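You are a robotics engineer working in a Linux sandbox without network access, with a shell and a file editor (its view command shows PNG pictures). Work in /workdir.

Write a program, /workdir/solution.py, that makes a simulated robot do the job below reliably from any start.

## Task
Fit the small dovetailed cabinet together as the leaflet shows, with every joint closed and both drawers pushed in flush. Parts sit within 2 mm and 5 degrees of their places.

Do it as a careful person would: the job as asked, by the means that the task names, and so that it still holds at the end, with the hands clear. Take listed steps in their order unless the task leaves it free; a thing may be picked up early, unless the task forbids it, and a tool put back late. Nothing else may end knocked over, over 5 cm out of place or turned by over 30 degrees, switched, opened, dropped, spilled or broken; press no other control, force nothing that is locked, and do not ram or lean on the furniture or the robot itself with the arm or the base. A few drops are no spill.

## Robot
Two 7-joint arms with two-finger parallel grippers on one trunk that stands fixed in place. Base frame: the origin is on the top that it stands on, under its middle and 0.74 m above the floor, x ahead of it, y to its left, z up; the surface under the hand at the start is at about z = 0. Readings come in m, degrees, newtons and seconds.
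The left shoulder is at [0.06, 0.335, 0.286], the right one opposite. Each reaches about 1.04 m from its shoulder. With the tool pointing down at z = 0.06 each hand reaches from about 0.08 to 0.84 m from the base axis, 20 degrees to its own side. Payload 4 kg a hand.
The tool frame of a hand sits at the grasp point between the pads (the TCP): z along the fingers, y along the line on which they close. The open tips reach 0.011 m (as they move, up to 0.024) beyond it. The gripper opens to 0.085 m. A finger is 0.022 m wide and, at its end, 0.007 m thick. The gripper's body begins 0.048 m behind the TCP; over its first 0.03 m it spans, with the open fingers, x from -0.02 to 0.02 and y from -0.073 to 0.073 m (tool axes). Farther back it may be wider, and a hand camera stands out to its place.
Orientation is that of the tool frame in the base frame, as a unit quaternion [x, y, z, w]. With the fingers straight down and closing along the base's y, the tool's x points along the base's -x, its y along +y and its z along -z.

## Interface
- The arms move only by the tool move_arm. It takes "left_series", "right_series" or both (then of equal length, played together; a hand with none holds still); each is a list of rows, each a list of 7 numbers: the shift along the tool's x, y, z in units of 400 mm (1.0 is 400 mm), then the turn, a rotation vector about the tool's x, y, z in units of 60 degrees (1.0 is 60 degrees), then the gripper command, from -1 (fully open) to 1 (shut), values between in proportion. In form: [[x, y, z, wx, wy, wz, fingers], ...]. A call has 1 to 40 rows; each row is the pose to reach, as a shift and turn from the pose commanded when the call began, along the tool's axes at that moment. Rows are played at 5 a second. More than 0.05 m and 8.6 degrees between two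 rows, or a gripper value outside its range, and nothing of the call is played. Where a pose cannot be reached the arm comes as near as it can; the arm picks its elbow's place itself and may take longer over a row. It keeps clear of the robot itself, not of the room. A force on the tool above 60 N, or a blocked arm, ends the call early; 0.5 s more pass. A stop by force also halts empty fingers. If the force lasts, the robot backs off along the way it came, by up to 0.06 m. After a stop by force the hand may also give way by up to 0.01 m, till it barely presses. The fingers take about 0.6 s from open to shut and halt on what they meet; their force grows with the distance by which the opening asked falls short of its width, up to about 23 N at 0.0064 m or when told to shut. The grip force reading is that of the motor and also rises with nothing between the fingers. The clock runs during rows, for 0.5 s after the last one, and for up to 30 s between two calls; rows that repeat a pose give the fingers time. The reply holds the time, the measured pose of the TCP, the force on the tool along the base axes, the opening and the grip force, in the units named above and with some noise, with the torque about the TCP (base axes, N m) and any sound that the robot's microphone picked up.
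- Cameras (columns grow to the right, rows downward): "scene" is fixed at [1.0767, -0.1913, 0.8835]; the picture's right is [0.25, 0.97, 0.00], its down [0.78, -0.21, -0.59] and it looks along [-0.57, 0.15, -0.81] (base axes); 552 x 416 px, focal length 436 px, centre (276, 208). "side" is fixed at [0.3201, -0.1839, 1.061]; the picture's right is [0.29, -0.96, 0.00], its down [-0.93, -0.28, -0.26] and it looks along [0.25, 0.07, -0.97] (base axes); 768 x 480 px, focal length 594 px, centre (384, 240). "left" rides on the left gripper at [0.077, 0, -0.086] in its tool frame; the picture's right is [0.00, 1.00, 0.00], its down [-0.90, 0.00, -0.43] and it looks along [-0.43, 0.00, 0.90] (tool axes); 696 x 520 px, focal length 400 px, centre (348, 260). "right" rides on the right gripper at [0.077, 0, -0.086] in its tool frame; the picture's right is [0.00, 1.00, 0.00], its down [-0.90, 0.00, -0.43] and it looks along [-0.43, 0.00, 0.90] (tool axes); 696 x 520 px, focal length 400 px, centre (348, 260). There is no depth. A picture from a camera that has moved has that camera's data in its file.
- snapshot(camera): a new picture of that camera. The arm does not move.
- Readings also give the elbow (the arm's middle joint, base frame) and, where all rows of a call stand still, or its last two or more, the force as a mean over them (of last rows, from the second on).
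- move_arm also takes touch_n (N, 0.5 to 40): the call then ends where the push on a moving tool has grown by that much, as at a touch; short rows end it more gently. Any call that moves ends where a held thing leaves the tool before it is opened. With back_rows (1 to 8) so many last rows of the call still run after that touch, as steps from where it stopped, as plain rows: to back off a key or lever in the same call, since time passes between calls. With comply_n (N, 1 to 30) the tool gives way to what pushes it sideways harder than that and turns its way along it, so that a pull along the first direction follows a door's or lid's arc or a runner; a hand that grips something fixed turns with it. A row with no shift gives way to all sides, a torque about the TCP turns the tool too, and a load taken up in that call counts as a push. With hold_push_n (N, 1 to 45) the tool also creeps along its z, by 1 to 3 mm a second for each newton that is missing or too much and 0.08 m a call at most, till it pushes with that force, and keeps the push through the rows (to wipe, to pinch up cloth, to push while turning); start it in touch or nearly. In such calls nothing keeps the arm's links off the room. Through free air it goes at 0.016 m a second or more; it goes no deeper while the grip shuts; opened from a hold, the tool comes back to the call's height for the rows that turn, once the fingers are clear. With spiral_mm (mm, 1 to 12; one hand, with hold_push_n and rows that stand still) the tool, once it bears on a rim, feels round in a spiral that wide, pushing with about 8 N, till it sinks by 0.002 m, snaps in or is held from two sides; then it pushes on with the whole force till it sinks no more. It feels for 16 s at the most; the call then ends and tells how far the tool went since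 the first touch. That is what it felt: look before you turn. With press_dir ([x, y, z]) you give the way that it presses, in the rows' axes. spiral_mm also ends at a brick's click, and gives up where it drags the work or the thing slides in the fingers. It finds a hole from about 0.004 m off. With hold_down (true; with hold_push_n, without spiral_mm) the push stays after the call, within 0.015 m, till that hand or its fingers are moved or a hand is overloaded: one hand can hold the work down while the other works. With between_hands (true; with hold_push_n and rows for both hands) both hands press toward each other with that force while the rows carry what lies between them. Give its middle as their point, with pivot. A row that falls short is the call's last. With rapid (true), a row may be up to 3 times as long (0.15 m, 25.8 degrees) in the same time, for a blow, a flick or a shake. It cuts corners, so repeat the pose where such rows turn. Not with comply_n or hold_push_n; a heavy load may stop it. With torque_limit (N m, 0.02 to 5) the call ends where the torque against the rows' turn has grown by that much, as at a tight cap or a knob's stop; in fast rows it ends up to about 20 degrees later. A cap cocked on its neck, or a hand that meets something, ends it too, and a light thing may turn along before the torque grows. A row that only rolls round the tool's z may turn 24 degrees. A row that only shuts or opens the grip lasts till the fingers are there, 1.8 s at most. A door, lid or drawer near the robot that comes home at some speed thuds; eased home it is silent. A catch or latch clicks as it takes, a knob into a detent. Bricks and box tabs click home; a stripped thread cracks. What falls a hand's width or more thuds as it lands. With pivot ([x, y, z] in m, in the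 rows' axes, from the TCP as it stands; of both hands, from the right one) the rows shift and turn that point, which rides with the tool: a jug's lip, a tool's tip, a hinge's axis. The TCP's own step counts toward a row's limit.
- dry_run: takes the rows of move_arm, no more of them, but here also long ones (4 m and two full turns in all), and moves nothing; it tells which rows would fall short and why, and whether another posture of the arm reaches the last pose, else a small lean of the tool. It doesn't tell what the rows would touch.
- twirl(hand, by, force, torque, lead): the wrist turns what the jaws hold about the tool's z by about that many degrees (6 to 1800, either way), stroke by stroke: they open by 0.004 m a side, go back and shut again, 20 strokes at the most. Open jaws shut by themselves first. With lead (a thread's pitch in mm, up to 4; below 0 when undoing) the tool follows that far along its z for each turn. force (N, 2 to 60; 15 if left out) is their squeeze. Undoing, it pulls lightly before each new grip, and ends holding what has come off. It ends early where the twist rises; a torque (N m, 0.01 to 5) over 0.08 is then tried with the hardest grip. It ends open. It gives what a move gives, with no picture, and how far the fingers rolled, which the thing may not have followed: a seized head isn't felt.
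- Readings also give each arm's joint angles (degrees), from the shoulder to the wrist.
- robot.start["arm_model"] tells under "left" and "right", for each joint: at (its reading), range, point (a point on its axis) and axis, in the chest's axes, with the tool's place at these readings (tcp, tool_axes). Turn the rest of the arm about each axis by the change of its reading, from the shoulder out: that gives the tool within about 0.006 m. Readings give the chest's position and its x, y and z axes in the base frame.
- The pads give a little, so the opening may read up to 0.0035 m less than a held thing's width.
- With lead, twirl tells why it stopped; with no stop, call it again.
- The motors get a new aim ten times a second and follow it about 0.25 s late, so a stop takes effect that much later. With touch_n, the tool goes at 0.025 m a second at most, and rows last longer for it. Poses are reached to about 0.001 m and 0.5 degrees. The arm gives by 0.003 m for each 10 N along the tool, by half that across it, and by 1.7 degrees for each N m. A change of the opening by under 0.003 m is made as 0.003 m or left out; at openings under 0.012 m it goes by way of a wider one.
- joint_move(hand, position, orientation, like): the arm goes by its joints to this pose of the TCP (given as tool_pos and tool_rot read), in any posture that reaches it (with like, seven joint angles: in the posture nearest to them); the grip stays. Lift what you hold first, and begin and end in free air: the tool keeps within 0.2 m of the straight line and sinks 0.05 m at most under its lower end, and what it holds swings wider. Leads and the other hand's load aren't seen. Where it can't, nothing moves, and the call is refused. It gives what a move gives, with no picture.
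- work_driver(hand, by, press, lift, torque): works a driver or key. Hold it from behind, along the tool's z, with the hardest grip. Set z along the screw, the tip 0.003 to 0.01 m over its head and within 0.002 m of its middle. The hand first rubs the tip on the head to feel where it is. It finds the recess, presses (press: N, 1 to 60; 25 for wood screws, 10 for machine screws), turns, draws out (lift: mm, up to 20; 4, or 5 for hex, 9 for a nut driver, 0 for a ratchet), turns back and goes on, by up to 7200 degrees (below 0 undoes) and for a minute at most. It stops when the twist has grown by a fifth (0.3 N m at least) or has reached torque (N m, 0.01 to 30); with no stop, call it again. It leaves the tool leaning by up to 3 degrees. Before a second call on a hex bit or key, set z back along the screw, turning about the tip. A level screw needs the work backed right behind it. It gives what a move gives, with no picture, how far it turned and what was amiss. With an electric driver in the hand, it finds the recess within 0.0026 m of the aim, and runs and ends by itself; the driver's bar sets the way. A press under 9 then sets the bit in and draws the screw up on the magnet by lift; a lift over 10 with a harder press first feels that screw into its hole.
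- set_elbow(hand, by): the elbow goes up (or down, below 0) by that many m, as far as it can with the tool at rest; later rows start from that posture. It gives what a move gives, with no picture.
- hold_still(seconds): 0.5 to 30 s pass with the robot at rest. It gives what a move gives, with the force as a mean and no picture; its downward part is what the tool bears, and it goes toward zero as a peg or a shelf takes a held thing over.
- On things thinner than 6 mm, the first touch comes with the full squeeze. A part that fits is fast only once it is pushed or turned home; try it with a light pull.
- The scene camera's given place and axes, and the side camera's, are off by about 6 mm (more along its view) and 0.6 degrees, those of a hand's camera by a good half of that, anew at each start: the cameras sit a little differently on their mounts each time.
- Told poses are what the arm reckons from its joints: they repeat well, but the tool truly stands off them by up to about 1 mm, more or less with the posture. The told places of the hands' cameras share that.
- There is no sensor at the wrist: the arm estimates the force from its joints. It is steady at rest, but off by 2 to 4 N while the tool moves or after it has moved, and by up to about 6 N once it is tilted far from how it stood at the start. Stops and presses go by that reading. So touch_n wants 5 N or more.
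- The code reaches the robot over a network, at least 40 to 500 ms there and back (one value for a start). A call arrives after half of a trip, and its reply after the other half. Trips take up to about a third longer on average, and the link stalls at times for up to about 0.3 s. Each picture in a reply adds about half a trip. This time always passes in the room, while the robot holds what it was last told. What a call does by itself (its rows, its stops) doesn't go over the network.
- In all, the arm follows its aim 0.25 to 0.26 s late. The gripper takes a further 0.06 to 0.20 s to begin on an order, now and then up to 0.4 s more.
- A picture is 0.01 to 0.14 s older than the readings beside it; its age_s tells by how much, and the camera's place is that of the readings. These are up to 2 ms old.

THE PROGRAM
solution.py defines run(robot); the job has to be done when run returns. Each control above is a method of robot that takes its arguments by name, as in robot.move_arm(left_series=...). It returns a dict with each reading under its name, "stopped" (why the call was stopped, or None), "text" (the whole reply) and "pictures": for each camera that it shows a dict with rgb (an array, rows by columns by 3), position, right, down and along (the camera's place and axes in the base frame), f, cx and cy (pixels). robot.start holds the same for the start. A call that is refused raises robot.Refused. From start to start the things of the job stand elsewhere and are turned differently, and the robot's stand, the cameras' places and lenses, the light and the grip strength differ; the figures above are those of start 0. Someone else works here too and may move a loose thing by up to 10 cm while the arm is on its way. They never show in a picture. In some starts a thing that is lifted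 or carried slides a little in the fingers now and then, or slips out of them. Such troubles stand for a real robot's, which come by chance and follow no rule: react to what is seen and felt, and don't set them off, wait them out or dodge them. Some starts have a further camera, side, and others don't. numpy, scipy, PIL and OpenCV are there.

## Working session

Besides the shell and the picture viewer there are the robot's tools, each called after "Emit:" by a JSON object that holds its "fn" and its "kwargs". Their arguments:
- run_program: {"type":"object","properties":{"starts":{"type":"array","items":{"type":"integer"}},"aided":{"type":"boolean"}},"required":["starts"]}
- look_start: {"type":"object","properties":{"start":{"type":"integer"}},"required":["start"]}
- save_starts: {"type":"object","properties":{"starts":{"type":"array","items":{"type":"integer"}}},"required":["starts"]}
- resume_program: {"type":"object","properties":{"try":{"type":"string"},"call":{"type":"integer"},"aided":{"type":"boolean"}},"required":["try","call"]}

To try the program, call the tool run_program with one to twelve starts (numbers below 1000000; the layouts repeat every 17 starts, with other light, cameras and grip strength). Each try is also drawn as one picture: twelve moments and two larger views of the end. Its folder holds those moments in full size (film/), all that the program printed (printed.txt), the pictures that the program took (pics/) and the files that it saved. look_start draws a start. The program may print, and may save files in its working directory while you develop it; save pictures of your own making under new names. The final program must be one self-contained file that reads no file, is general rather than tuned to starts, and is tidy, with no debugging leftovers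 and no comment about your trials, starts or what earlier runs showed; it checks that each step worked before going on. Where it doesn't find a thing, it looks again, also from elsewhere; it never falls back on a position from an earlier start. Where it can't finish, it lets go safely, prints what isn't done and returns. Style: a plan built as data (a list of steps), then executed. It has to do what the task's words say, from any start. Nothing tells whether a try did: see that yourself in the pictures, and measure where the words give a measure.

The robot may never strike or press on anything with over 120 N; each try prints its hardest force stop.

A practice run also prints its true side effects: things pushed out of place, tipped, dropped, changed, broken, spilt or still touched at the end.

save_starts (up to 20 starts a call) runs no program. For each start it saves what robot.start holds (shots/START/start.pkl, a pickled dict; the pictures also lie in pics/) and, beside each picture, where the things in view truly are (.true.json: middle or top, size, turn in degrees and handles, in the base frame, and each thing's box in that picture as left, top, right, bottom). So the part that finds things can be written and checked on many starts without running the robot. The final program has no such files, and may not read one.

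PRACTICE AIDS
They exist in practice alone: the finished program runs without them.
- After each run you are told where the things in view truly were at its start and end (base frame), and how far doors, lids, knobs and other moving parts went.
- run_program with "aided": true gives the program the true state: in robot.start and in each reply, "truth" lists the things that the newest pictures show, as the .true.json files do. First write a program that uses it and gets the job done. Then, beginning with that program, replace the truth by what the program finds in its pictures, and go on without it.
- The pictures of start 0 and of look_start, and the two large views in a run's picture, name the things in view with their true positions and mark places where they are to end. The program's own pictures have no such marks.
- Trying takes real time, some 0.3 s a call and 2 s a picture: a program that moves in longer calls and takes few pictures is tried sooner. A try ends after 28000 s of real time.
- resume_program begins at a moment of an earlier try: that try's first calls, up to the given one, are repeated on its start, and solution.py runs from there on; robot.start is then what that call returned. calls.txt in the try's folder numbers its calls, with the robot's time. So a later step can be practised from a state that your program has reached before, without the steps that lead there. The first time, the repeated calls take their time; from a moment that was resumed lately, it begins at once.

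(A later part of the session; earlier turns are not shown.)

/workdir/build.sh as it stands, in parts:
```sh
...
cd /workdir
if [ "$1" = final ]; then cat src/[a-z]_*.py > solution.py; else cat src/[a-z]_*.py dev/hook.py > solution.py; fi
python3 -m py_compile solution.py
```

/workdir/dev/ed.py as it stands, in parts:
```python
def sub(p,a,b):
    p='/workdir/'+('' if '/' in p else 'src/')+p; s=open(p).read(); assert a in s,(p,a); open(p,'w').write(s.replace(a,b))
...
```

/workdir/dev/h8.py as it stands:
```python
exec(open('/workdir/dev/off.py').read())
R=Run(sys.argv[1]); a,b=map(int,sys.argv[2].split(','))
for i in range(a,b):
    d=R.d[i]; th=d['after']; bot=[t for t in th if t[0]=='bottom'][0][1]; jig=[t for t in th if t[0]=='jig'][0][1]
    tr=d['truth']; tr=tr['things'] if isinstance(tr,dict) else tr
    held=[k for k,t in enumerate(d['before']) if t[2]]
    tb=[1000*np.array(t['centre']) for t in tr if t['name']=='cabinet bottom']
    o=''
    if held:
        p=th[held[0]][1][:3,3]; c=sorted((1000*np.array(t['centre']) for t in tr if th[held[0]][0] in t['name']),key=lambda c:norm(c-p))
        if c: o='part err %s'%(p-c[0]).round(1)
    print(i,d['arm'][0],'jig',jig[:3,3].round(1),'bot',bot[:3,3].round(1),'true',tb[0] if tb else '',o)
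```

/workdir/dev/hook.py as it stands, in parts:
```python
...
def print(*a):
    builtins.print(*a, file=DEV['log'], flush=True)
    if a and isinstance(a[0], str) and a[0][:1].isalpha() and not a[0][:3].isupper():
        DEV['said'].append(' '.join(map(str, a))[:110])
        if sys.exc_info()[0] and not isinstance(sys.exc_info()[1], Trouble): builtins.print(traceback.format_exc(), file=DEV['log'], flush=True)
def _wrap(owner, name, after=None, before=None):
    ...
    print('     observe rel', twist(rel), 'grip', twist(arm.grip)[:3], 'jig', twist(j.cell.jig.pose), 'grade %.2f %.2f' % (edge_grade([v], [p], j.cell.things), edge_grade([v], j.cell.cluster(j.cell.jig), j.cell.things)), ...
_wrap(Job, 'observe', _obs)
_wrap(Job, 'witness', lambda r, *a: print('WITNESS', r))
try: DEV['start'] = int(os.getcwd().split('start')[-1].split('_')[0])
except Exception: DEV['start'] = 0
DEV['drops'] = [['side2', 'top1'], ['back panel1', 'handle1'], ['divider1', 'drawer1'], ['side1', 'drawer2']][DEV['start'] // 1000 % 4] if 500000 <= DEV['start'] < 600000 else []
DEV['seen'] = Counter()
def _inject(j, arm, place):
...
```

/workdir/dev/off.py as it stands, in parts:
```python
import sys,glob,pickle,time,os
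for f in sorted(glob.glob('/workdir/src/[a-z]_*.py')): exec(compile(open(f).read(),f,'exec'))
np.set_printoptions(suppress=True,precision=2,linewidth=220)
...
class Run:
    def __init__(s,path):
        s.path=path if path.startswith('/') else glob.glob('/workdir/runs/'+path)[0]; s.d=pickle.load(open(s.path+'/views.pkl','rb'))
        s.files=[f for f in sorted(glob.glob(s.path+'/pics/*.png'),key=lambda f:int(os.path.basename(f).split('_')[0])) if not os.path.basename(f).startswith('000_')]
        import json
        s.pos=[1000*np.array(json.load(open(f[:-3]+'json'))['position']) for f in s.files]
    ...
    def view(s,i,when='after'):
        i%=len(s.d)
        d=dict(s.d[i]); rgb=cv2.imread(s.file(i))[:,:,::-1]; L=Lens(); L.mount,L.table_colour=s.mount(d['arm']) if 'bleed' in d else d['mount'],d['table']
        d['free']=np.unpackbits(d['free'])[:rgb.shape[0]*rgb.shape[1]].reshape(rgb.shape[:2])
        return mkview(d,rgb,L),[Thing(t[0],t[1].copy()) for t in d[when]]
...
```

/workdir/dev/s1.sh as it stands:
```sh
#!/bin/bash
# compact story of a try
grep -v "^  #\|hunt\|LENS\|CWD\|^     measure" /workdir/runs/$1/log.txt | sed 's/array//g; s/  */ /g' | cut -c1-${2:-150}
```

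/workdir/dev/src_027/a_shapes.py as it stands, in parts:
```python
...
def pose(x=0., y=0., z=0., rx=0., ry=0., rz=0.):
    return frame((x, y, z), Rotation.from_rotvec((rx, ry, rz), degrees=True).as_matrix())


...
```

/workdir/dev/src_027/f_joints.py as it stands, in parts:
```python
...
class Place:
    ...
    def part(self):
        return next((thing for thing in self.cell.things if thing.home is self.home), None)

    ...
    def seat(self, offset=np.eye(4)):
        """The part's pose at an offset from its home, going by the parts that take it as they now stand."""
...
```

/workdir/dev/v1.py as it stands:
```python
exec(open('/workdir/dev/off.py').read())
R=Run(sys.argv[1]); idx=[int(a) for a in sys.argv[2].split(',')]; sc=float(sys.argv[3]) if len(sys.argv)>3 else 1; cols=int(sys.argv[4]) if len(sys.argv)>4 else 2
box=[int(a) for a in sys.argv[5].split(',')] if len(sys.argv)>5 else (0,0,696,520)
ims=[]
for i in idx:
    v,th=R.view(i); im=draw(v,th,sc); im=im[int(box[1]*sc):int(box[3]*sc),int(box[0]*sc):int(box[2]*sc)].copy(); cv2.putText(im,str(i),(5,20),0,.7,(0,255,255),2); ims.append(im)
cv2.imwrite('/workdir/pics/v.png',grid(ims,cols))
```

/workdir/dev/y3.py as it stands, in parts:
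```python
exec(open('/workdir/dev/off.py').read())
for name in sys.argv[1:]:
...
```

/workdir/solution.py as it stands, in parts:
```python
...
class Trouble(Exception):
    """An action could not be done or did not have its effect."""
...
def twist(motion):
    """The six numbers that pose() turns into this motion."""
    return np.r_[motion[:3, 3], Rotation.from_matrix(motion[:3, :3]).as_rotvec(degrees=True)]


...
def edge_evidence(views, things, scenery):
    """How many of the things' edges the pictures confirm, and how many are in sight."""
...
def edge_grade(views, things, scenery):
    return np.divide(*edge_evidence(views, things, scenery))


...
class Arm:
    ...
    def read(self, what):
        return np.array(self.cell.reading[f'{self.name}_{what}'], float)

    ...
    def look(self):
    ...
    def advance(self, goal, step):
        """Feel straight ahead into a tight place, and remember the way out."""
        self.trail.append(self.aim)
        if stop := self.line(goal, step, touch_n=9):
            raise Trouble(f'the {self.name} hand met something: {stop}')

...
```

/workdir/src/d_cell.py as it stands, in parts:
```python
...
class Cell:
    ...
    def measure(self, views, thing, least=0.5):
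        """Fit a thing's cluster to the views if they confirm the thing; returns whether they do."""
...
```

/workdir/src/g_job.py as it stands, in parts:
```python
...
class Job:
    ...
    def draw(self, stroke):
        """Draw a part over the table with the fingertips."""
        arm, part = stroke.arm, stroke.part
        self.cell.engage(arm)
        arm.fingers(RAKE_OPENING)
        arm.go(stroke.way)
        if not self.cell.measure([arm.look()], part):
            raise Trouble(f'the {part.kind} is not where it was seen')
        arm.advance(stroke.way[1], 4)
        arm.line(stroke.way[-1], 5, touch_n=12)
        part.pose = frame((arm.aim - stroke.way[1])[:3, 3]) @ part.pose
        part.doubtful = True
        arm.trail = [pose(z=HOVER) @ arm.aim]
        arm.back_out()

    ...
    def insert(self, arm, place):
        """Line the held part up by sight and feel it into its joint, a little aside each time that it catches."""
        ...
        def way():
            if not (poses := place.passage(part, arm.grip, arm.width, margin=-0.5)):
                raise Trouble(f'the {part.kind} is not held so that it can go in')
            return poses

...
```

View /workdir/pics/v.png

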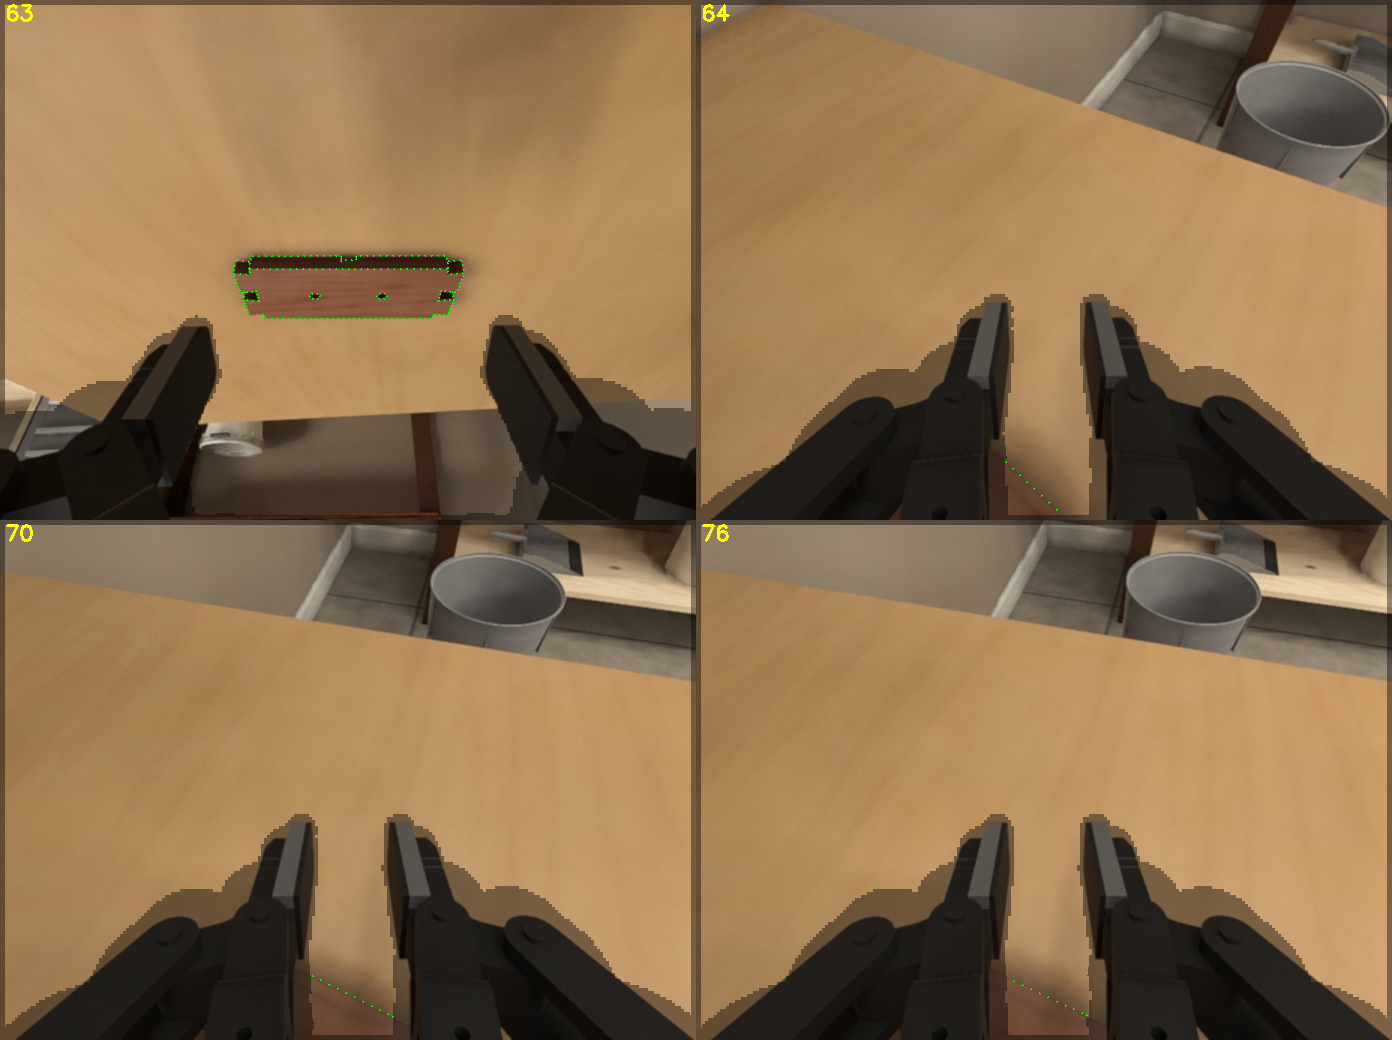

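```bash
cd /workdir && python3 - <<'E'
import sys,re; sys.path.insert(0,'dev')
from ed import *
sub('g_job.py','''        if not self.cell.measure([arm.look()], part):
            raise Trouble(f'the {part.kind} is not where it was seen')
        arm.advance(stroke.way[1], 4)''','''        views = [arm.look()]
        if edge_evidence(views, [part], self.cell.things)[1] > 4 and not self.cell.measure(views, part):
            raise Trouble(f'the {part.kind} is not where it was seen')
        arm.advance(stroke.way[1], 4)''')
for f in ('d_cell.py','f_joints.py','g_job.py'):
    p='/workdir/src/'+f; s=open(p).read()
    s=re.sub(r"^ *print\('(     measure|REFOUND|ORIENT|SEATED|PUSHED|INSPECT).*\n","",s,flags=re.M); open(p,'w').write(s)
sub('dev/hook.py',"_wrap(Job, 'observe', _obs)","""_wrap(Job, 'observe', _obs)
_wrap(Cell, 'measure', lambda r, c, views, t, **k: print('     measure', t.kind, twist(t.pose), 'grade %.2f' % edge_grade(views, [t], c.things), r))
_wrap(Cell, 'retrieve', lambda r, c, p, v: print('REFOUND', r, p.kind, twist(p.pose), p.rest is None))
_wrap(Cell, 'orient', lambda r, c, p: print('ORIENT', p.kind, twist(p.pose), p.oriented))
_wrap(Place, 'sits', lambda r, p, views, **k: p.part and print('SEATED', r, p.kind, twist(inv(p.seat()) @ p.part.pose), np.round(edge_evidence(views, [p.part], p.cell.things), 1)))
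_wrap(Job, 'inspect', lambda r, j: print('INSPECT creep %.1f' % j.cell.creep))""")
E
grep -n "print" src/*.py; ./build.sh; python3 -m pyflakes solution.py 2>&1 | head
```

```text
src/g_job.py:340:            print(f'Trouble: {trouble}.')
src/g_job.py:395:        print(f'Not done: {"; ".join(step.name for step in PLAN[index:])}.')
src/g_job.py:397:        print('The cabinet is together.')
python3.13: No module named pyflakes
```

Emit:
{"fn": "run_program", "kwargs": {"starts": [505006,500016,501009,505010,502003,503001], "aided": true}}

```text
start 505006: the program ran to its end; ended at 914 s after 510 calls; force stops 0; side effects: none; picture: runs/028_start505006/film.png
truly, at the start (base frame, m): cabinet top middle [0.158, -0.051, 0.005], turned -112.0 degrees; cabinet side middle [0.215, 0.305, 0.036], turned 90.0 degrees; small drawer middle [0.431, 0.109, 0.02], turned 135.0 degrees; cabinet side middle [0.215, 0.195, 0.036], turned -90.0 degrees; small drawer middle [0.378, -0.168, 0.02], turned 71.0 degrees; divider middle [0.215, 0.25, 0.029], turned -90.0 degrees; back panel middle [0.367, 0.25, 0.028], turned -90.0 degrees; cabinet handle middle [0.221, 0.381, 0.015], turned 81.0 degrees; leaflet middle [0.623, -0.098, 0.133], turned -90.0 degrees; cabinet bottom middle [0.295, 0.02, 0.014], turned -90.0 degrees
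truly, at the end (base frame, m): cabinet top middle [0.295, 0.02, 0.064], turned -90.0 degrees; cabinet side middle [0.295, 0.086, 0.039], turned 90.0 degrees; small drawer middle [0.283, 0.052, 0.039], turned -90.0 degrees; cabinet side middle [0.295, -0.045, 0.039], turned -90.0 degrees; small drawer middle [0.283, -0.011, 0.039], turned -90.0 degrees; divider middle [0.29, 0.02, 0.039], turned -90.0 degrees; back panel middle [0.317, 0.021, 0.039], turned -90.0 degrees; cabinet handle middle [0.295, 0.02, 0.077], turned 90.0 degrees
real 1292 cpu 124 ['Trouble: the back panel slipped out of the right hand.', 'Trouble: the handle slipped out of the right hand.', 'Trouble: the drawer slipped out of the right hand.', 'Trouble: the drawer slipped out of the right hand.', 'Trouble: the drawer slipped out of the right hand.', 'The cabinet is together.']

start 500016: the program ran to its end; ended at 1343 s after 652 calls; force stops 0; side effects: none; picture: runs/028_start500016/film.png
truly, at the start (base frame, m): cabinet top middle [0.648, -0.142, 0.005], turned 14.0 degrees; cabinet side middle [0.295, -0.085, 0.036], turned 180.0 degrees; small drawer middle [0.826, -0.177, 0.02], turned 163.0 degrees; cabinet side middle [0.405, -0.085, 0.036], turned 0.0 degrees; small drawer middle [0.602, 0.135, 0.02], turned -156.0 degrees; divider middle [0.35, -0.085, 0.029], turned 0.0 degrees; back panel middle [0.35, 0.067, 0.028], turned 0.0 degrees; cabinet handle middle [0.582, -0.098, 0.015], turned -6.0 degrees; leaflet middle [0.625, 0.319, 0.133], turned 1.0 degrees; cabinet bottom middle [0.58, -0.005, 0.014], turned 0.0 degrees
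truly, at the end (base frame, m): cabinet top middle [0.581, -0.005, 0.064], turned 1.0 degrees; cabinet side middle [0.516, -0.005, 0.039], turned -180.0 degrees; small drawer middle [0.549, -0.017, 0.039], turned 1.0 degrees; cabinet side middle [0.646, -0.004, 0.039], turned 1.0 degrees; small drawer middle [0.613, -0.017, 0.039], turned 1.0 degrees; divider middle [0.581, -0.01, 0.039], turned 1.0 degrees; back panel middle [0.58, 0.017, 0.039], turned 1.0 degrees; cabinet handle middle [0.581, -0.005, 0.077], turned 1.0 degrees
real 1997 cpu 310 ['Trouble: the side slipped out of the right hand.', 'Trouble: the top slipped out of the right hand.', 'Trouble: the drawer is not where it was seen.', 'Trouble: the drawer is not held so that it can go in.', 'Trouble: the drawer is not held so that it can go in.', 'The cabinet is together.']

start 501009: the program ran to its end; ended at 817 s after 414 calls; force stops 0; side effects: none; picture: runs/028_start501009/film.png
truly, at the start (base frame, m): cabinet top middle [0.387, -0.19, 0.005], turned 30.0 degrees; cabinet side middle [0.215, 0.255, 0.036], turned 90.0 degrees; small drawer middle [0.171, -0.126, 0.02], turned -110.0 degrees; cabinet side middle [0.215, 0.145, 0.036], turned -90.0 degrees; small drawer middle [0.457, -0.307, 0.02], turned -17.0 degrees; divider middle [0.215, 0.2, 0.029], turned -90.0 degrees; back panel middle [0.367, 0.2, 0.028], turned -90.0 degrees; cabinet handle middle [0.276, 0.333, 0.015], turned -65.0 degrees; leaflet middle [0.607, -0.152, 0.133], turned -90.0 degrees; cabinet bottom middle [0.295, -0.03, 0.014], turned -90.0 degrees
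truly, at the end (base frame, m): cabinet top middle [0.295, -0.03, 0.064], turned -89.0 degrees; cabinet side middle [0.294, 0.035, 0.039], turned 90.0 degrees; small drawer middle [0.282, 0.003, 0.039], turned -90.0 degrees; cabinet side middle [0.296, -0.095, 0.039], turned -89.0 degrees; small drawer middle [0.283, -0.061, 0.039], turned -90.0 degrees; divider middle [0.289, -0.03, 0.039], turned -89.0 degrees; back panel middle [0.317, -0.029, 0.039], turned 91.0 degrees; cabinet handle middle [0.295, -0.03, 0.077], turned -89.0 degrees
real 1159 cpu 107 ['Trouble: the back panel slipped out of the right hand.', 'Trouble: the handle slipped out of the right hand.', 'The cabinet is together.']

start 505010: the program ran to its end; ended at 1110 s after 490 calls; force stops 0; side effects: none; picture: runs/028_start505010/film.png
truly, at the start (base frame, m): cabinet top middle [0.936, -0.066, 0.005], turned -99.0 degrees; cabinet side middle [0.295, -0.085, 0.036], turned 180.0 degrees; small drawer middle [0.551, 0.087, 0.02], turned 11.0 degrees; cabinet side middle [0.405, -0.085, 0.036], turned 0.0 degrees; small drawer middle [0.718, 0.022, 0.02], turned 77.0 degrees; divider middle [0.35, -0.085, 0.029], turned 0.0 degrees; back panel middle [0.35, 0.067, 0.028], turned 0.0 degrees; cabinet handle middle [0.451, -0.097, 0.015], turned -70.0 degrees; cabinet bottom middle [0.58, -0.005, 0.014], turned 0.0 degrees; leaflet middle [0.691, 0.285, 0.133], turned -12.0 degrees
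truly, at the end (base frame, m): cabinet top middle [0.58, -0.005, 0.064], turned 0.0 degrees; cabinet side middle [0.514, -0.006, 0.039], turned 180.0 degrees; small drawer middle [0.612, -0.018, 0.039], turned 1.0 degrees; cabinet side middle [0.645, -0.005, 0.039], turned 1.0 degrees; small drawer middle [0.548, -0.018, 0.039], turned 0.0 degrees; divider middle [0.58, -0.011, 0.039], turned 1.0 degrees; back panel middle [0.579, 0.017, 0.039], turned 0.0 degrees; cabinet handle middle [0.58, -0.006, 0.077], turned -179.0 degrees
real 1613 cpu 193 ['Trouble: the back panel slipped out of the right hand.', 'Trouble: the handle slipped out of the right hand.', 'The cabinet is together.']

start 502003: the program ran to its end; ended at 876 s after 427 calls; force stops 0; side effects: none; picture: runs/028_start502003/film.png
truly, at the start (base frame, m): cabinet top middle [0.392, -0.115, 0.005], turned 85.0 degrees; cabinet side middle [0.215, 0.255, 0.036], turned 90.0 degrees; small drawer middle [0.305, -0.245, 0.02], turned 146.0 degrees; cabinet side middle [0.215, 0.145, 0.036], turned -90.0 degrees; small drawer middle [0.183, -0.261, 0.02], turned 114.0 degrees; divider middle [0.215, 0.2, 0.029], turned -90.0 degrees; back panel middle [0.367, 0.2, 0.028], turned -90.0 degrees; cabinet handle middle [0.163, -0.091, 0.015], turned 151.0 degrees; cabinet bottom middle [0.295, -0.03, 0.014], turned -90.0 degrees; leaflet middle [0.601, -0.054, 0.133], turned -91.0 degrees
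truly, at the end (base frame, m): cabinet top middle [0.296, -0.021, 0.069], turned 91.0 degrees; cabinet side middle [0.295, 0.036, 0.039], turned 90.0 degrees; small drawer middle [0.305, -0.245, 0.02], turned 146.0 degrees; cabinet side middle [0.296, -0.102, 0.039], turned -90.0 degrees; small drawer middle [0.183, -0.261, 0.02], turned 114.0 degrees; divider middle [0.29, -0.03, 0.039], turned 90.0 degrees; back panel middle [0.318, -0.029, 0.039], turned -90.0 degrees; cabinet handle middle [0.163, -0.091, 0.015], turned 152.0 degrees
real 1329 cpu 154 ['Trouble: the divider slipped out of the right hand.', 'Trouble: the top does not go in.', 'Trouble: the jig is not where it was seen.', 'Trouble: the jig is not where it was seen.', 'Trouble: the jig is not where it was seen.', 'Not done: fit the top; fit the handle; set the right drawer in; push the right drawer flush; set the left draw']

start 503001: the program ran to its end; ended at 1397 s after 609 calls; force stops 0; side effects: none; picture: runs/028_start503001/film.png
truly, at the start (base frame, m): cabinet top middle [0.293, -0.15, 0.005], turned 42.0 degrees; cabinet side middle [0.165, 0.305, 0.036], turned 90.0 degrees; small drawer middle [0.166, -0.302, 0.02], turned 163.0 degrees; cabinet side middle [0.165, 0.195, 0.036], turned -90.0 degrees; small drawer middle [0.135, -0.113, 0.02], turned -159.0 degrees; divider middle [0.165, 0.25, 0.029], turned -90.0 degrees; back panel middle [0.317, 0.25, 0.028], turned -90.0 degrees; cabinet handle middle [0.137, -0.019, 0.015], turned -44.0 degrees; leaflet middle [0.582, 0.021, 0.133], turned -90.0 degrees; cabinet bottom middle [0.245, 0.02, 0.014], turned -90.0 degrees
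truly, at the end (base frame, m): cabinet top middle [0.245, 0.02, 0.064], turned -90.0 degrees; cabinet side middle [0.245, 0.085, 0.039], turned 90.0 degrees; small drawer middle [0.231, 0.052, 0.039], turned -90.0 degrees; cabinet side middle [0.244, -0.045, 0.039], turned -90.0 degrees; small drawer middle [0.232, -0.013, 0.039], turned -90.0 degrees; divider middle [0.239, 0.02, 0.039], turned -90.0 degrees; back panel middle [0.266, 0.02, 0.039], turned -90.0 degrees; cabinet handle middle [0.245, 0.02, 0.077], turned -90.0 degrees
real 1949 cpu 431 ['Trouble: the side slipped out of the right hand.', 'Trouble: the side is not to be seen.', 'Trouble: the back panel slipped out of the right hand.', 'Trouble: the top slipped out of the left hand.', 'Trouble: the drawer slipped out of the left hand.', 'The cabinet is together.']
```

```bash
cd /workdir && dev/s1.sh 028_start502003 140 | sed -n '/PICK divider/,$p' | head -90
```

```text
PICK divider right cost 27 w 8 open 28 lean 0 grip [ 0. -0. 25.] at [215. 199. 29.] 
INJECT divider [12.38 -1.24 42.05]
Trouble: the divider slipped out of the right hand.
===== recover 
REFOUND True divider [157.65 -32.48 4.8 11.14 89.35 -11.08] False
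SEATED True side [ 0.2 0.24 -0. -0. -0. -0.19] [19.8 21.9]
SEATED True side [ 0.17 0.14 -0. -0. -0. -0.18] [27. 30.8]
SEATED True back panel [-0.09 -0.23 0. 0. -0. 0. ] [2.5 4.2]
INSPECT creep 1.3
===== fit ('divider',)
PICK divider right cost 61 w 49 open 61 lean 40 grip [-7. -0. 18.] at [158. -32. 5.] DETOUR
PUTDOWN right [ 540. -360. 22.8 0. 0. 90. ]
PICK divider right cost 41 w 8 open 28 lean 0 grip [ 0. -0. 25.] at [ 540. -361. 23.] 
WITNESS True
 TRUE rel [ 0. -6. 75.] tilt 0 yaw 0.0
 observe rel [-0.08 -5.28 74.73 0.03 -0.12 -0.01] grip [ 0.16 -0. 24.79] jig [294.62 -30.1 0.26 0.02 -0.07 -90.15] grade 0.71 0.84 W
 TRUE rel [ 0. -6. 31.] tilt 0 yaw 0.0
 observe rel [-0.23 -5.78 31.21 -0.03 -0.17 0.11] grip [ 0.09 0.03 24.86] jig [294.62 -30.28 0.2 0.02 -0.01 -90.09] grade 0.74 0.82 W
 TRUE rel [ 0. -6. 25.] tilt 0 yaw 0.0
 observe rel [-0. -5.2 24.64 -0.14 -0.09 0.08] grip [ 0.27 -0.01 24.73] jig [294.86 -30.27 0.59 0.01 0.01 -89.97] grade 0.59 0.84 W
 lag 0.3
SEATED True divider [0.05 0.5 0. 0. 0. 0.16] [4. 5.]
===== inspect 
SEATED True side [-0.02 0.25 -0. -0. -0. -0.08] [19.4 21.3]
SEATED True side [ 0.25 0.15 -0. -0. -0. -0.19] [27.3 31. ]
SEATED True divider [-0.2 0.56 0. -0. 0. 0.13] [5.1 7. ]
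SEATED True back panel [ 0.02 -0.33 0. -0. -0. -0.05] [2.4 4.2]
INSPECT creep 1.3
===== fit ('top',)
ORIENT top [ 391.86 -114.6 5.19 -0. 0.04 -95.03] False
ORIENT top [ 391.86 -114.61 5.28 0. 0.02 -95. ] True
PICK top right cost 56 w 60 open 80 lean 0 grip [34. 0. 15.] at [ 392. -115. 5.] 
 TRUE rel [ 0. 0. 79.] tilt 0 yaw 0.0
 observe rel [ 0.28 -2.89 80.13 0.22 -0.15 -0.33] grip [34. -0.02 15.11] jig [297.03 -29.94 -1.09 -0.01 -0.01 -89.61] grade 0.90 0.40 
 TRUE rel [ 0. 2. 62.] tilt 0 yaw 1.0
 observe rel [ 0.13 2.07 61.43 0.25 -0.14 0.17] grip [34.01 -0.02 15.1 ] jig [294.69 -29.96 -0.1 -0.02 -0.02 -89.61] grade 0.91 0.55 
 TRUE rel [ 0. 0. 55.] tilt 0 yaw 1.0
 observe rel [ 0.19 0.07 54.96 0.22 -0.07 0.29] grip [34.01 -0.02 15.1 ] jig [295.04 -29.97 0.67 -0.06 -0.11 -89.77] grade 0.92 0.73 
 lag -0.6
 TRUE rel [-1. 0. 52.] tilt 0 yaw 1.0
 observe rel [ 0.04 0.31 51.5 0.2 0.28 0.03] grip [34.01 -0.02 15.09] jig [294.78 -29.33 0.74 -0.15 -0. -89.47] grade 0.88 0.75 
 lag 2.1
 TRUE rel [ 0. 0. 63.] tilt 0 yaw 1.0
 observe rel [ 0.56 -0.32 62.88 0.09 0.13 0.16] grip [34.01 -0.01 15.1 ] jig [295.04 -29.32 0.21 -0.01 -0.01 -89.63] grade 0.90 0.53 
 TRUE rel [-2. 0. 59.] tilt 0 yaw 1.0
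 observe rel [ 0.28 0.19 59.5 0.15 0.2 -0.04] grip [34.01 -0.01 15.1 ] jig [295.01 -28.18 0.14 -0.04 0.02 -89.47] grade 0.90 0.73 
 lag 4.0
WITNESS True
 TRUE rel [-2. 1. 62.] tilt 0 yaw 1.0
 observe rel [ 0.36 0.83 62.74 0.16 0.1 0.02] grip [34.07 -0.01 14.99] jig [294.73 -28.2 -0.04 0.07 0.04 -89.75] grade 0.46 0.74 W
 TRUE rel [-3. 0. 59.] tilt 1 yaw 1.0
 observe rel [ 0.66 0.06 59.4 0.21 0.44 -0.03] grip [34.05 -0. 15.05] jig [294.9 -26.52 0.22 0.01 -0.01 -89.77] grade 0.45 0.73 W
 lag 4.2
 TRUE rel [-3. 1. 62.] tilt 1 yaw 1.0
 observe rel [ 0.61 0.18 62.49 0.24 0.42 -0.13] grip [34.07 -0.01 14.98] jig [294.87 -26.54 0.1 0.07 0.03 -89.72] grade 0.41 0.76 W
 TRUE rel [-6. 0. 59.] tilt 0 yaw 1.0
 observe rel [ 0.28 -0.04 59.61 0.15 0.33 -0.03] grip [34.05 -0. 15.08] jig [294.97 -23.97 -0.07 -0. -0.05 -89.76] grade 0.40 0.71 W
 lag 4.3
 TRUE rel [-6. 0. 63.] tilt 0 yaw 1.0
 observe rel [ 0.1 -0.05 63.34 0.21 0.37 -0.12] grip [34.05 -0. 15.07] jig [295.05 -24. 0.16 0.04 -0.02 -89.68] grade 0.37 0.69 W
 TRUE rel [-9. 1. 60.] tilt 0 yaw 1.0
 observe rel [ 0.1 -0.04 59.73 0.13 0.16 -1.75] grip [34.08 -0.01 15.07] jig [294.96 -21.42 0.16 -0.05 -0.12 -89.68] grade 0.49 0.28 W
 lag 4.2
 TRUE rel [-9. 1. 63.] tilt 0 yaw 1.0
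 observe rel [ 0.51 -0.06 62.84 0.1 0. -2. ] grip [34.05 0. 15.15] jig [295.01 -21.5 0.24 -0.02 -0.07 -89.82] grade 0.43 0.28 W
 TRUE rel [-12. 2. 58.] tilt 2 yaw 3.0
 observe rel [-2.24 0.84 58.05 0.22 2.27 -0.72] grip [34.15 -0.03 14.24] jig [294.82 -20.49 0.31 -0.03 -0.15 -89.69] grade 0.48 0.29 W
 lag 5.1
 TRUE rel [-12. 1. 64.] tilt 2 yaw 3.0
 observe rel [-1. -0.44 64.06 0.28 1.92 -0.68] grip [34.14 -0.02 14.23] jig [294.71 -19.76 0.28 -0.09 -0.07 -89.76] grade 0.45 0.28 W
 TRUE rel [-13. 2. 58.] tilt 2 yaw 3.0
 observe rel [-2.27 1.01 57.76 0.5 2.42 -0.62] grip [34.13 -0.04 13.42] jig [294.83 -19.9 0.49 -0.14 -0.11 -89.51] grade 0.49 0.29 W
 lag 5.2
 TRUE rel [-13. 2. 64.] tilt 2 yaw 3.0
 observe rel [-1.13 0.53 63.78 0.47 2.03 -0.04] grip [34.16 -0.06 13.29] jig [294.58 -19.5 0.32 -0.04 -0.08 -89.72] grade 0.45 0.28 W
 TRUE rel [-16. 1. 58.] tilt 2 yaw 3.0
 observe rel [-5.94 0.25 58.07 0.31 2.17 -1. ] grip [34.04 -0.05 12.63] jig [295.08 -21.32 0.36 -0.08 -0.03 -89.58] grade 0.43 0.28 W
 lag 5.1
 TRUE rel [-15. 1. 64.] tilt 2 yaw 3.0
 observe rel [-4.14 -0.4 64.12 0.25 1.83 0.09] grip [34.08 -0.05 12.59] jig [294.88 -20.47 0.38 -0.06 -0.11 -89.83] grade 0.48 0.28 W
 TRUE rel [-13. 2. 58.] tilt 2 yaw 3.0
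 observe rel [-1.26 0.46 57.65 0.42 2.39 -0.56] grip [33.94 -0.05 11.69] jig [294.96 -19.65 0.44 -0.04 -0.04 -89.64] grade 0.50 0.27 W
 lag 5.0
 TRUE rel [-13. 1. 64.] tilt 2 yaw 3.0
 observe rel [-1.26 -0.28 63.49 0.38 2.07 -0.06] grip [33.95 -0.06 11.6 ] jig [294.94 -19.6 0.43 -0.07 -0.05 -89.75] grade 0.46 0.28 W
 TRUE rel [-16. 1. 58.] tilt 2 yaw 3.0
 observe rel [-8.97 0.61 58.53 0.07 1.89 -0.77] grip [33.82 -0.07 10.85] jig [294.9 -27.07 -0.12 0.26 -0. -89.64] grade 0.79 0.41 W
 lag 5.1
 TRUE rel [-15. 1. 64.] tilt 2 yaw 3.0
 observe rel [-9.87 1.46 63.96 -0.11 1.31 2.84] grip [33.73 -0.07 11.04] jig [294.88 -24.77 -0.08 0.26 0.12 -90.05] grade 0.41 0.71 W
```

```bash
cd /workdir && dev/s1.sh 028_start503001 140 | grep -v "observe\|TRUE\|lag" | tail -42
```

```text
PICK handle left cost 64 w 72 open 85 lean 10 grip [-2. -0. 17.] at [138. -19. 15.] 
SEATED True handle [ 0.05 -0.12 0. 0. -0. 0.08] [7.2 8.5]
===== fit ('drawer',)
PICK drawer left cost 58 w 55 open 75 lean 0 grip [-8. 0. 25.] at [ 136. -114. 20.] 
SEATED True drawer [ 0.96 -24.37 0. 0. 0. 0.6 ] [12.4 20.1]
===== push ('drawer',)
SEATED True drawer [ 0.75 -1.06 -0. -0. -0. -0.23] [6.1 9.9]
SEATED True drawer [ 1.03 -0.16 0. -0. 0. -0.21] [5.7 9.9]
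===== fit ('drawer',)
PICK drawer left cost 81 w 55 open 75 lean 10 grip [-6. -0. 28.] at [ 166. -303. 20.] 
INJECT drawer [-16.79 1.84 29.72]
Trouble: the drawer slipped out of the left hand.
===== recover 
REFOUND True drawer [ 142.95 69.94 20.06 0.16 -0.2 -109.94] False
SEATED True side [ 0.24 0.22 0. -0. -0. 0.36] [11.8 12.9]
SEATED True side [ 0.22 0.07 0. -0. 0. -0.14] [13.6 14.9]
SEATED True divider [-0.02 -0.29 -0. -0. 0. -0.08] [3.4 4.4]
SEATED True back panel [ 0.93 -0.31 0. -0. 0. 0.01] [0. 0.5]
SEATED True top [ 0. -0.02 0. -0. -0. -0.12] [18. 24.1]
SEATED True drawer [ 0.89 -0.64 -0. 0. -0. 0.01] [ 8.2 11.6]
SEATED True handle [ 0.11 0.15 -0. 0. 0. 0.27] [ 9.1 10.5]
INSPECT creep 0.1
===== fit ('drawer',)
PICK drawer left cost 77 w 55 open 75 lean 0 grip [-9. 0. 25.] at [143. 70. 20.] 
SEATED True drawer [ 0.41 -24.31 0. 0. -0. -0.11] [11.9 20.2]
===== push ('drawer',)
SEATED True drawer [-0.31 -1.61 -0. -0. 0. -0.2 ] [6.5 9.9]
SEATED True drawer [-0.23 -0.8 0. -0. 0. 0.07] [6. 9.7]
SEATED True drawer [-0.17 -0.64 0. 0. 0. -0.04] [5.9 9.7]
===== inspect 
SEATED True side [ 0.28 0.37 -0. 0. -0. 0.55] [12.7 13.7]
SEATED True side [ 0.09 -0.42 0. 0. 0. -0.23] [11.3 12.9]
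SEATED True divider [ 0.22 -0.14 -0. -0. 0. 0.09] [3.7 4.4]
SEATED True back panel [ 0.99 -0.21 -0. -0. -0. -0.31] [0. 0.5]
SEATED True top [-0.01 0.09 -0. -0. -0. 0.01] [17.2 24.1]
SEATED True drawer [-0.41 -1.12 -0. 0. 0. 0.03] [ 7.8 11.6]
SEATED True drawer [ 1.17 0.16 0. -0. 0. -0.55] [ 8. 11.4]
SEATED True handle [ 0.05 0.05 -0. -0. 0. 0.04] [ 9. 10.5]
INSPECT creep 0.7
===== square 
===== withdraw 
The cabinet is together.
```

```bash
cd /workdir && ls runs/028_start502003 | head -20; sed -n '/PICK top/,$p' runs/028_start502003/log.txt | grep -v "hunt" | sed 's/  */ /g' | cut -c1-130 | head -48
```

```text
calls.txt
film
film.png
log.txt
pics
printed.txt
solution.py
views.pkl
PICK top right cost 56 w 60 open 80 lean 0 grip [34. 0. 15.] at [ 392. -115. 5.] 
 #220 r move_ [ 301.8 -128.4 119.4] F [ 1.2 -3.3 0.7] w 80.3 t 471 
 #221 r joint [ 389. -148.5 86.3] q [ 4. 33. -34. 117. 30. 39. 27.] dq 2 w 80.3 t 475 
 #222 r look 58 
 measure top [ 391.54 -114.81 5. -0.14 -0.12 -95.05] grade 0.83 True
 #223 r move_ {'touch_n': 9} [ 388.1 -148.4 55.6] F [ 0.3 -0.3 0. ] w 80.3 t 478 
 #224 r move_ {'touch_n': 9} [ 388.4 -148.4 20.3] F [ 1.7 -1.9 1.5] w 80.3 t 481 
 #225 r look 59 
 measure top [ 391.27 -114.51 5.36 0.02 -0.06 -95.03] grade 0.85 True
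 #226 r move_ [ 388.5 -148.4 20.6] F [ 0.7 -1.3 0.8] w 60.1 t 484 
 #227 r move_ [ 388.2 -149. 85.9] F [-0.5 -2.1 0.1] w 60.1 t 487 
 #228 r joint [364.2 -93.1 111.5] q [ 18. 28. -29. 116. 23. 39. 26.] dq 0 w 60.1 t 488 
 #229 r joint [295.3 -64.4 108.3] q [ 32. 26. -22. 119. 16. 38. 26.] dq 0 w 60.1 t 490 
 #230 r look 60 
 TRUE rel [ 0. 0. 79.] tilt 0 yaw 0.0
 observe rel [ 0.28 -2.89 80.13 0.22 -0.15 -0.33] grip [34. -0.02 15.11] jig [297.03 -29.94 -1.09 -0.01 -0.01 -89.61] grade 0.90 0
 #231 r move_ {'touch_n': 9} [298.3 -63.9 105.4] F [-0.7 -2.3 -0.3] w 60.1 t 492 
 #232 r move_ {'touch_n': 9} [298.2 -64.2 90.6] F [ 0. -2. 1.6] w 60.1 t 494 
 #233 r look 61 
 TRUE rel [ 0. 2. 62.] tilt 0 yaw 1.0
 observe rel [ 0.13 2.07 61.43 0.25 -0.14 0.17] grip [34.01 -0.02 15.1 ] jig [294.69 -29.96 -0.1 -0.02 -0.02 -89.61] grade 0.91 0.
 #234 r move_ [296.5 -64.4 91.7] F [-0.4 -1.8 -0.7] w 60.1 t 496 
 #235 r move_ {'touch_n': 9} [296.5 -64.2 84.9] F [ 0.7 -0.2 0.1] w 60.1 t 498 
 #236 r look 62 
 TRUE rel [ 0. 0. 55.] tilt 0 yaw 1.0
 observe rel [ 0.19 0.07 54.96 0.22 -0.07 0.29] grip [34.01 -0.02 15.1 ] jig [295.04 -29.97 0.67 -0.06 -0.11 -89.77] grade 0.92 0.
 lag -0.6
 #237 r move_ {'touch_n': 9} [296.7 -63.5 81.3] F [ 0.6 -0.8 6.3] w 60.1 t 502 
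 #238 r look 63 
 TRUE rel [-1. 0. 52.] tilt 0 yaw 1.0
 observe rel [ 0.04 0.31 51.5 0.2 0.28 0.03] grip [34.01 -0.02 15.09] jig [294.78 -29.33 0.74 -0.15 -0. -89.47] grade 0.88 0.75 
 lag 2.1
 #239 r move_ [296.2 -63.8 84.7] F [ 1.1 -0.4 -0.9] w 60.1 t 504 
 #240 r move_ [296.2 -64.1 92.2] F [ 0.9 -1.8 -1.2] w 60.1 t 505 
 #241 r look 64 
 TRUE rel [ 0. 0. 63.] tilt 0 yaw 1.0
 observe rel [ 0.56 -0.32 62.88 0.09 0.13 0.16] grip [34.01 -0.01 15.1 ] jig [295.04 -29.32 0.21 -0.01 -0.01 -89.63] grade 0.90 0.
 #242 r move_ [297.1 -63. 91.7] F [ 0. -2.6 -0.3] w 60.1 t 507 
 #243 r move_ {'touch_n': 9} [296.7 -62.7 88.7] F [ 0. -3. 3.] w 60.1 t 510 STOP stopped in row 7 (right hand): the force on the t
 #244 r look 65 
 TRUE rel [-2. 0. 59.] tilt 0 yaw 1.0
 observe rel [ 0.28 0.19 59.5 0.15 0.2 -0.04] grip [34.01 -0.01 15.1 ] jig [295.01 -28.18 0.14 -0.04 0.02 -89.47] grade 0.90 0.73 
 lag 4.0
 #245 r move_ [296.7 -62.9 91.7] F [-0.6 -2.3 -1.6] w 60.1 t 512 
 #246 l move_ [561.6 328.8 754. ] F [ 0. 2.9 -1.8] w 85.3 t 513 
 #247 l joint [411.4 71.2 222.8] q [ 18. 31. -1. 88. -25. 78. -51.] dq 1 w 85.3 t 516 
 #248 l move_ [411.9 71.5 223. ] F [ 0.4 0. -0.4] w 85.3 t 518 
 #249 l look 66 
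```

```bash
cd /workdir && python3 dev/h8.py 028_start502003 56,80 | cut -c1-130; python3 dev/v1.py 028_start502003 60,63,65,68 1.6 2 130,80,566,420
```

```text
56 r jig [294.6 -29.9   0.8] bot [295.5 -30.1  14.8] true [296. -30.  14.] 
57 r jig [294.6 -29.9   0.8] bot [295.5 -30.1  14.8] true [296. -30.  14.] 
58 r jig [294.6 -29.9   0.8] bot [295.5 -30.1  14.8] true [296. -30.  14.] 
59 r jig [294.6 -29.9   0.8] bot [295.5 -30.1  14.8] true [296. -30.  14.] 
60 r jig [297.  -29.9  -1.1] bot [297.9 -30.2  12.9] true [296. -30.  14.] part err [-1.  -0.5  0.1]
61 r jig [294.7 -30.   -0.1] bot [295.5 -30.2  13.9] true [296. -30.  14.] part err [-0.4 -0.3 -0.6]
62 r jig [295.  -30.    0.7] bot [295.9 -30.2  14.7] true [296. -30.  14.] part err [-0.1 -0.3  0.7]
63 r jig [294.8 -29.3   0.7] bot [295.7 -29.5  14.8] true [296. -30.  14.] part err [ 0.1 -0.5  0.3]
64 r jig [295.  -29.3   0.2] bot [295.9 -29.5  14.2] true [296. -30.  14.] part err [-0.4 -0.1  0.1]
65 r jig [295.  -28.2   0.1] bot [295.9 -28.4  14.2] true [296. -30.  14.] part err [ 0.1 -0.7  0.7]
66 l jig [295.  -28.2   0.1] bot [295.9 -28.4  14.2] true [295. -30.  14.] 
67 r jig [294.8 -28.2   0.1] bot [295.7 -28.4  14.2] true [295. -30.  14.] part err [-0.  -0.8  0.6]
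68 l jig [294.7 -28.2  -0. ] bot [295.2 -28.3  14. ] true [295. -30.  14.] 
69 r jig [294.9 -26.5   0.3] bot [295.4 -26.6  14.3] true [295. -30.  14.] part err [ 0.3 -0.2  0.7]
70 l jig [294.9 -26.5   0.2] bot [295.3 -26.6  14.3] true [295. -30.  14.] 
71 r jig [294.9 -26.5   0.2] bot [295.3 -26.6  14.2] true [295. -30.  14.] part err [-0.5 -0.3  0.6]
72 l jig [294.9 -26.5   0.1] bot [295.4 -26.6  14.1] true [295. -30.  14.] 
73 r jig [295.  -23.9  -0. ] bot [295.5 -23.9  14. ] true [295. -30.  14.] part err [ 0.3 -0.2  0.7]
74 l jig [295.  -24.   -0.1] bot [295.4 -23.9  14. ] true [295. -30.  14.] 
75 r jig [295.1 -24.    0.2] bot [295.6 -23.9  14.3] true [295. -30.  14.] part err [ 0.4 -0.2  0.5]
76 l jig [295.1 -24.    0.2] bot [295.5 -24.   14.2] true [295. -30.  14.] 
77 r jig [294.9 -21.4  -0. ] bot [295.3 -21.5  14. ] true [295. -30.  14.] part err [ 0.3 -0.2 -0.1]
78 l jig [295.  -21.4   0.2] bot [296.3 -21.2  14.2] true [295. -30.  14.] 
79 r jig [294.9 -21.4   0.1] bot [296.3 -21.2  14.2] true [295. -30.  14.] part err [ 0.1 -0.7  0.2]
```

View /workdir/pics/v.png

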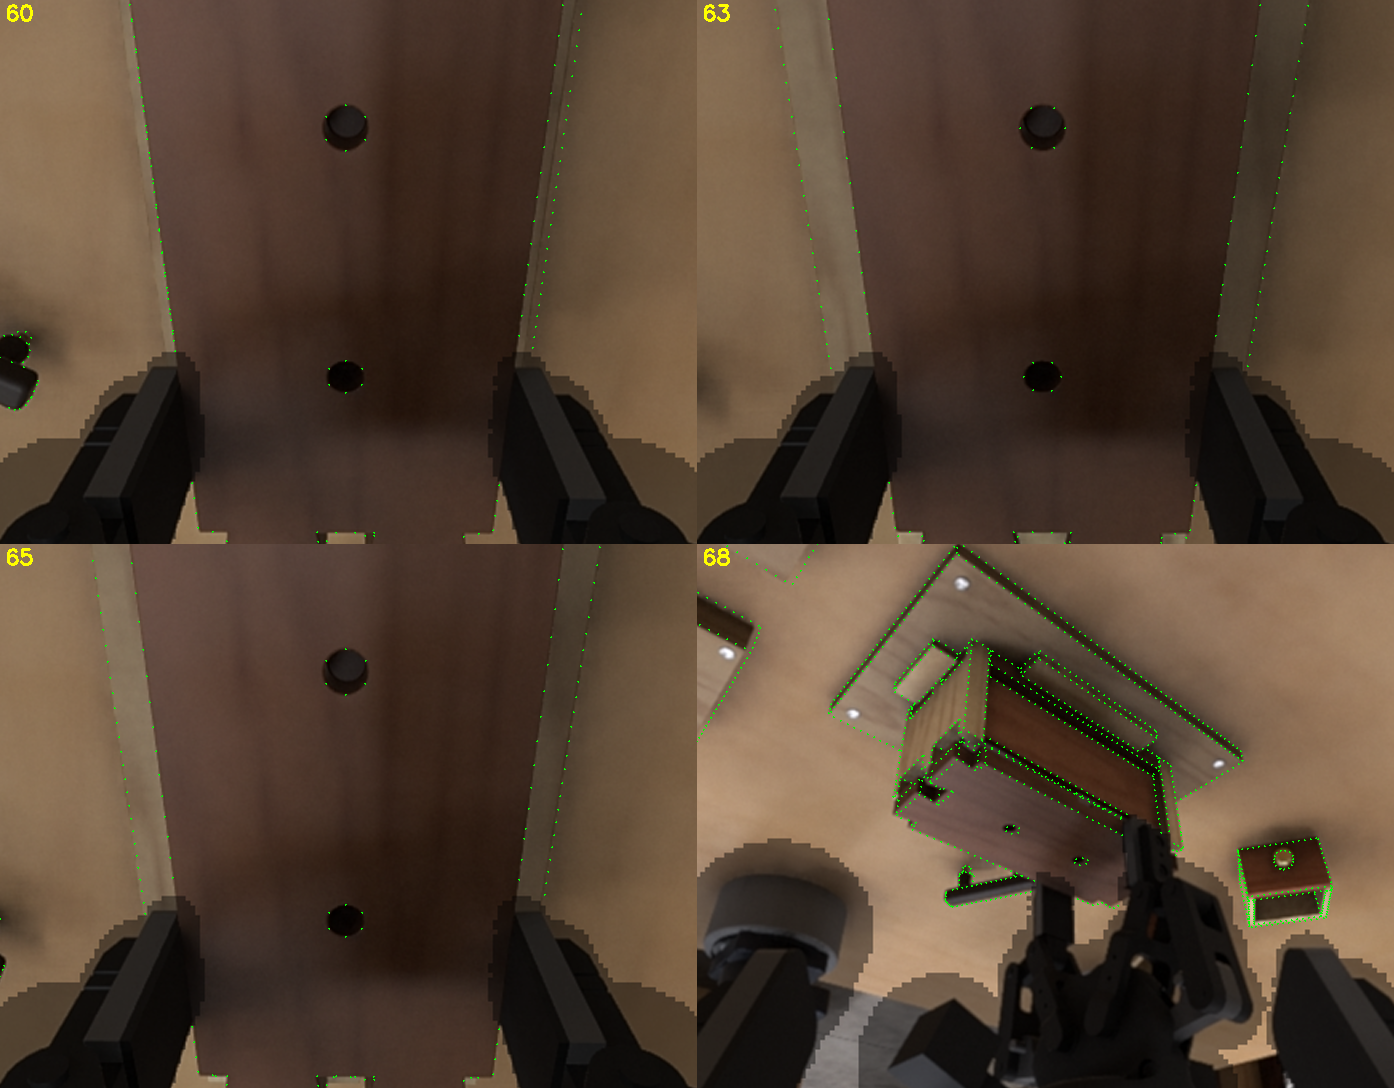

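```bash
cd /workdir && cat > dev/y4.py <<'E'
exec(open('/workdir/dev/off.py').read())
rows=[]
for path in sorted(sum((glob.glob('/workdir/runs/'+g) for g in sys.argv[1:]),[])):
    try: R=Run(path)
    except Exception: continue
    cur=None
    for i,d in enumerate(R.d):
        held=[k for k,t in enumerate(d['before']) if t[2]]
        if not held: continue
        k=held[0]; a=d['after']
        if norm(a[k][1][:3,3]-a[0][1][:3,3])>130 or a[k][0] in('back panel','divider'): continue
        key=(path,k)
        if cur is None or cur[0]!=key: cur=[key,a[k][0],None,[]]; rows.append(cur)
        if len(cur[3])>=4: cur[3].append(None); continue
        v,th=R.view(i)
        parts=[t for t,b in zip(th,a) if b[2] is not None and t is not th[k]]
        cur[2]=(inv(v.hand)@th[k].pose)[:3,3].round(); cur[3].append(round(edge_evidence([v],parts,th)[1]))
        cur.append(round(v.hand[:3,0]@th[0].pose[:3,1],1))
for r in sorted(rows,key=lambda r:min(x for x in r[3] if x is not None))[:26]:
    print(r[0][0][14:],r[1],r[2],r[3][:4],len(r[3]),r[4])
print(len(rows))
E
python3 dev/y4.py '023*' '025*' '027*' '028*'
```

```text
023_start127 top [-8.  0. 17.] [0, 5, 7, 11] 4 -0.0
025_start133 top [48. -0. 16.] [0, 2, 4, 1] 6 0.0
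027_start505010 top [-12.   0.  21.] [0, 4, 7, 12] 4 0.0
028_start502003 top [34. -0. 15.] [0, 0, 6, 9] 34 -0.0
027_start500016 drawer [-18.   0.  16.] [5, 4, 6, 6] 62 -1.0
027_start500016 drawer [-23.   0.  17.] [4, 4, 4, 4] 16 -0.9
023_start125 top [14.  0. 16.] [5, 8, 11, 9] 6 0.0
025_start139 top [22. -0. 14.] [5, 6, 13, 5] 8 0.0
028_start500016 drawer [-23.   0.  18.] [5, 6, 5, 6] 16 -0.9
028_start505010 drawer [-18.  -0.  15.] [6, 9, 7, 7] 14 -1.0
023_start127 drawer [-18.   0.  17.] [10, 10, 7, 8] 10 -1.0
027_start501002 drawer [-18.   0.  15.] [7, 7, 7, 7] 37 -1.0
027_start501002 drawer [-24.   0.  18.] [7, 7, 8, 8] 6 -0.9
027_start505010 drawer [-18.   0.  17.] [8, 9, 7, 8] 43 -1.0
027_start503015 side [-12.   0.  17.] [17, 14, 11, 8] 4 0.0
027_start500012 drawer [-19.   0.  24.] [14, 15, 11, 9] 6 -1.0
023_start129 top [14. -0. 15.] [10, 14, 17, 31] 4 -0.0
025_start141 drawer [-15.  -0.  23.] [12, 23, 29, 26] 6 -1.0
023_start125 side [-0.  0. 26.] [20, 16, 14, 13] 4 0.0
023_start127 side [-0. -0. 26.] [21, 16, 15, 13] 4 -0.0
023_start128 side [ 0.  0. 26.] [21, 16, 15, 13] 4 -0.0
023_start129 side [-0.  0. 26.] [20, 16, 14, 13] 4 -0.0
023_start130 side [ 0. -0. 27.] [21, 16, 14, 13] 4 -0.0
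023_start132 side [ 0.  0. 26.] [20, 16, 15, 13] 4 -0.0
023_start132 top [15.  0. 15.] [13, 16, 19, 36] 4 -0.0
023_start133 side [ 0. -0. 26.] [21, 16, 14, 13] 4 -0.0
173
```

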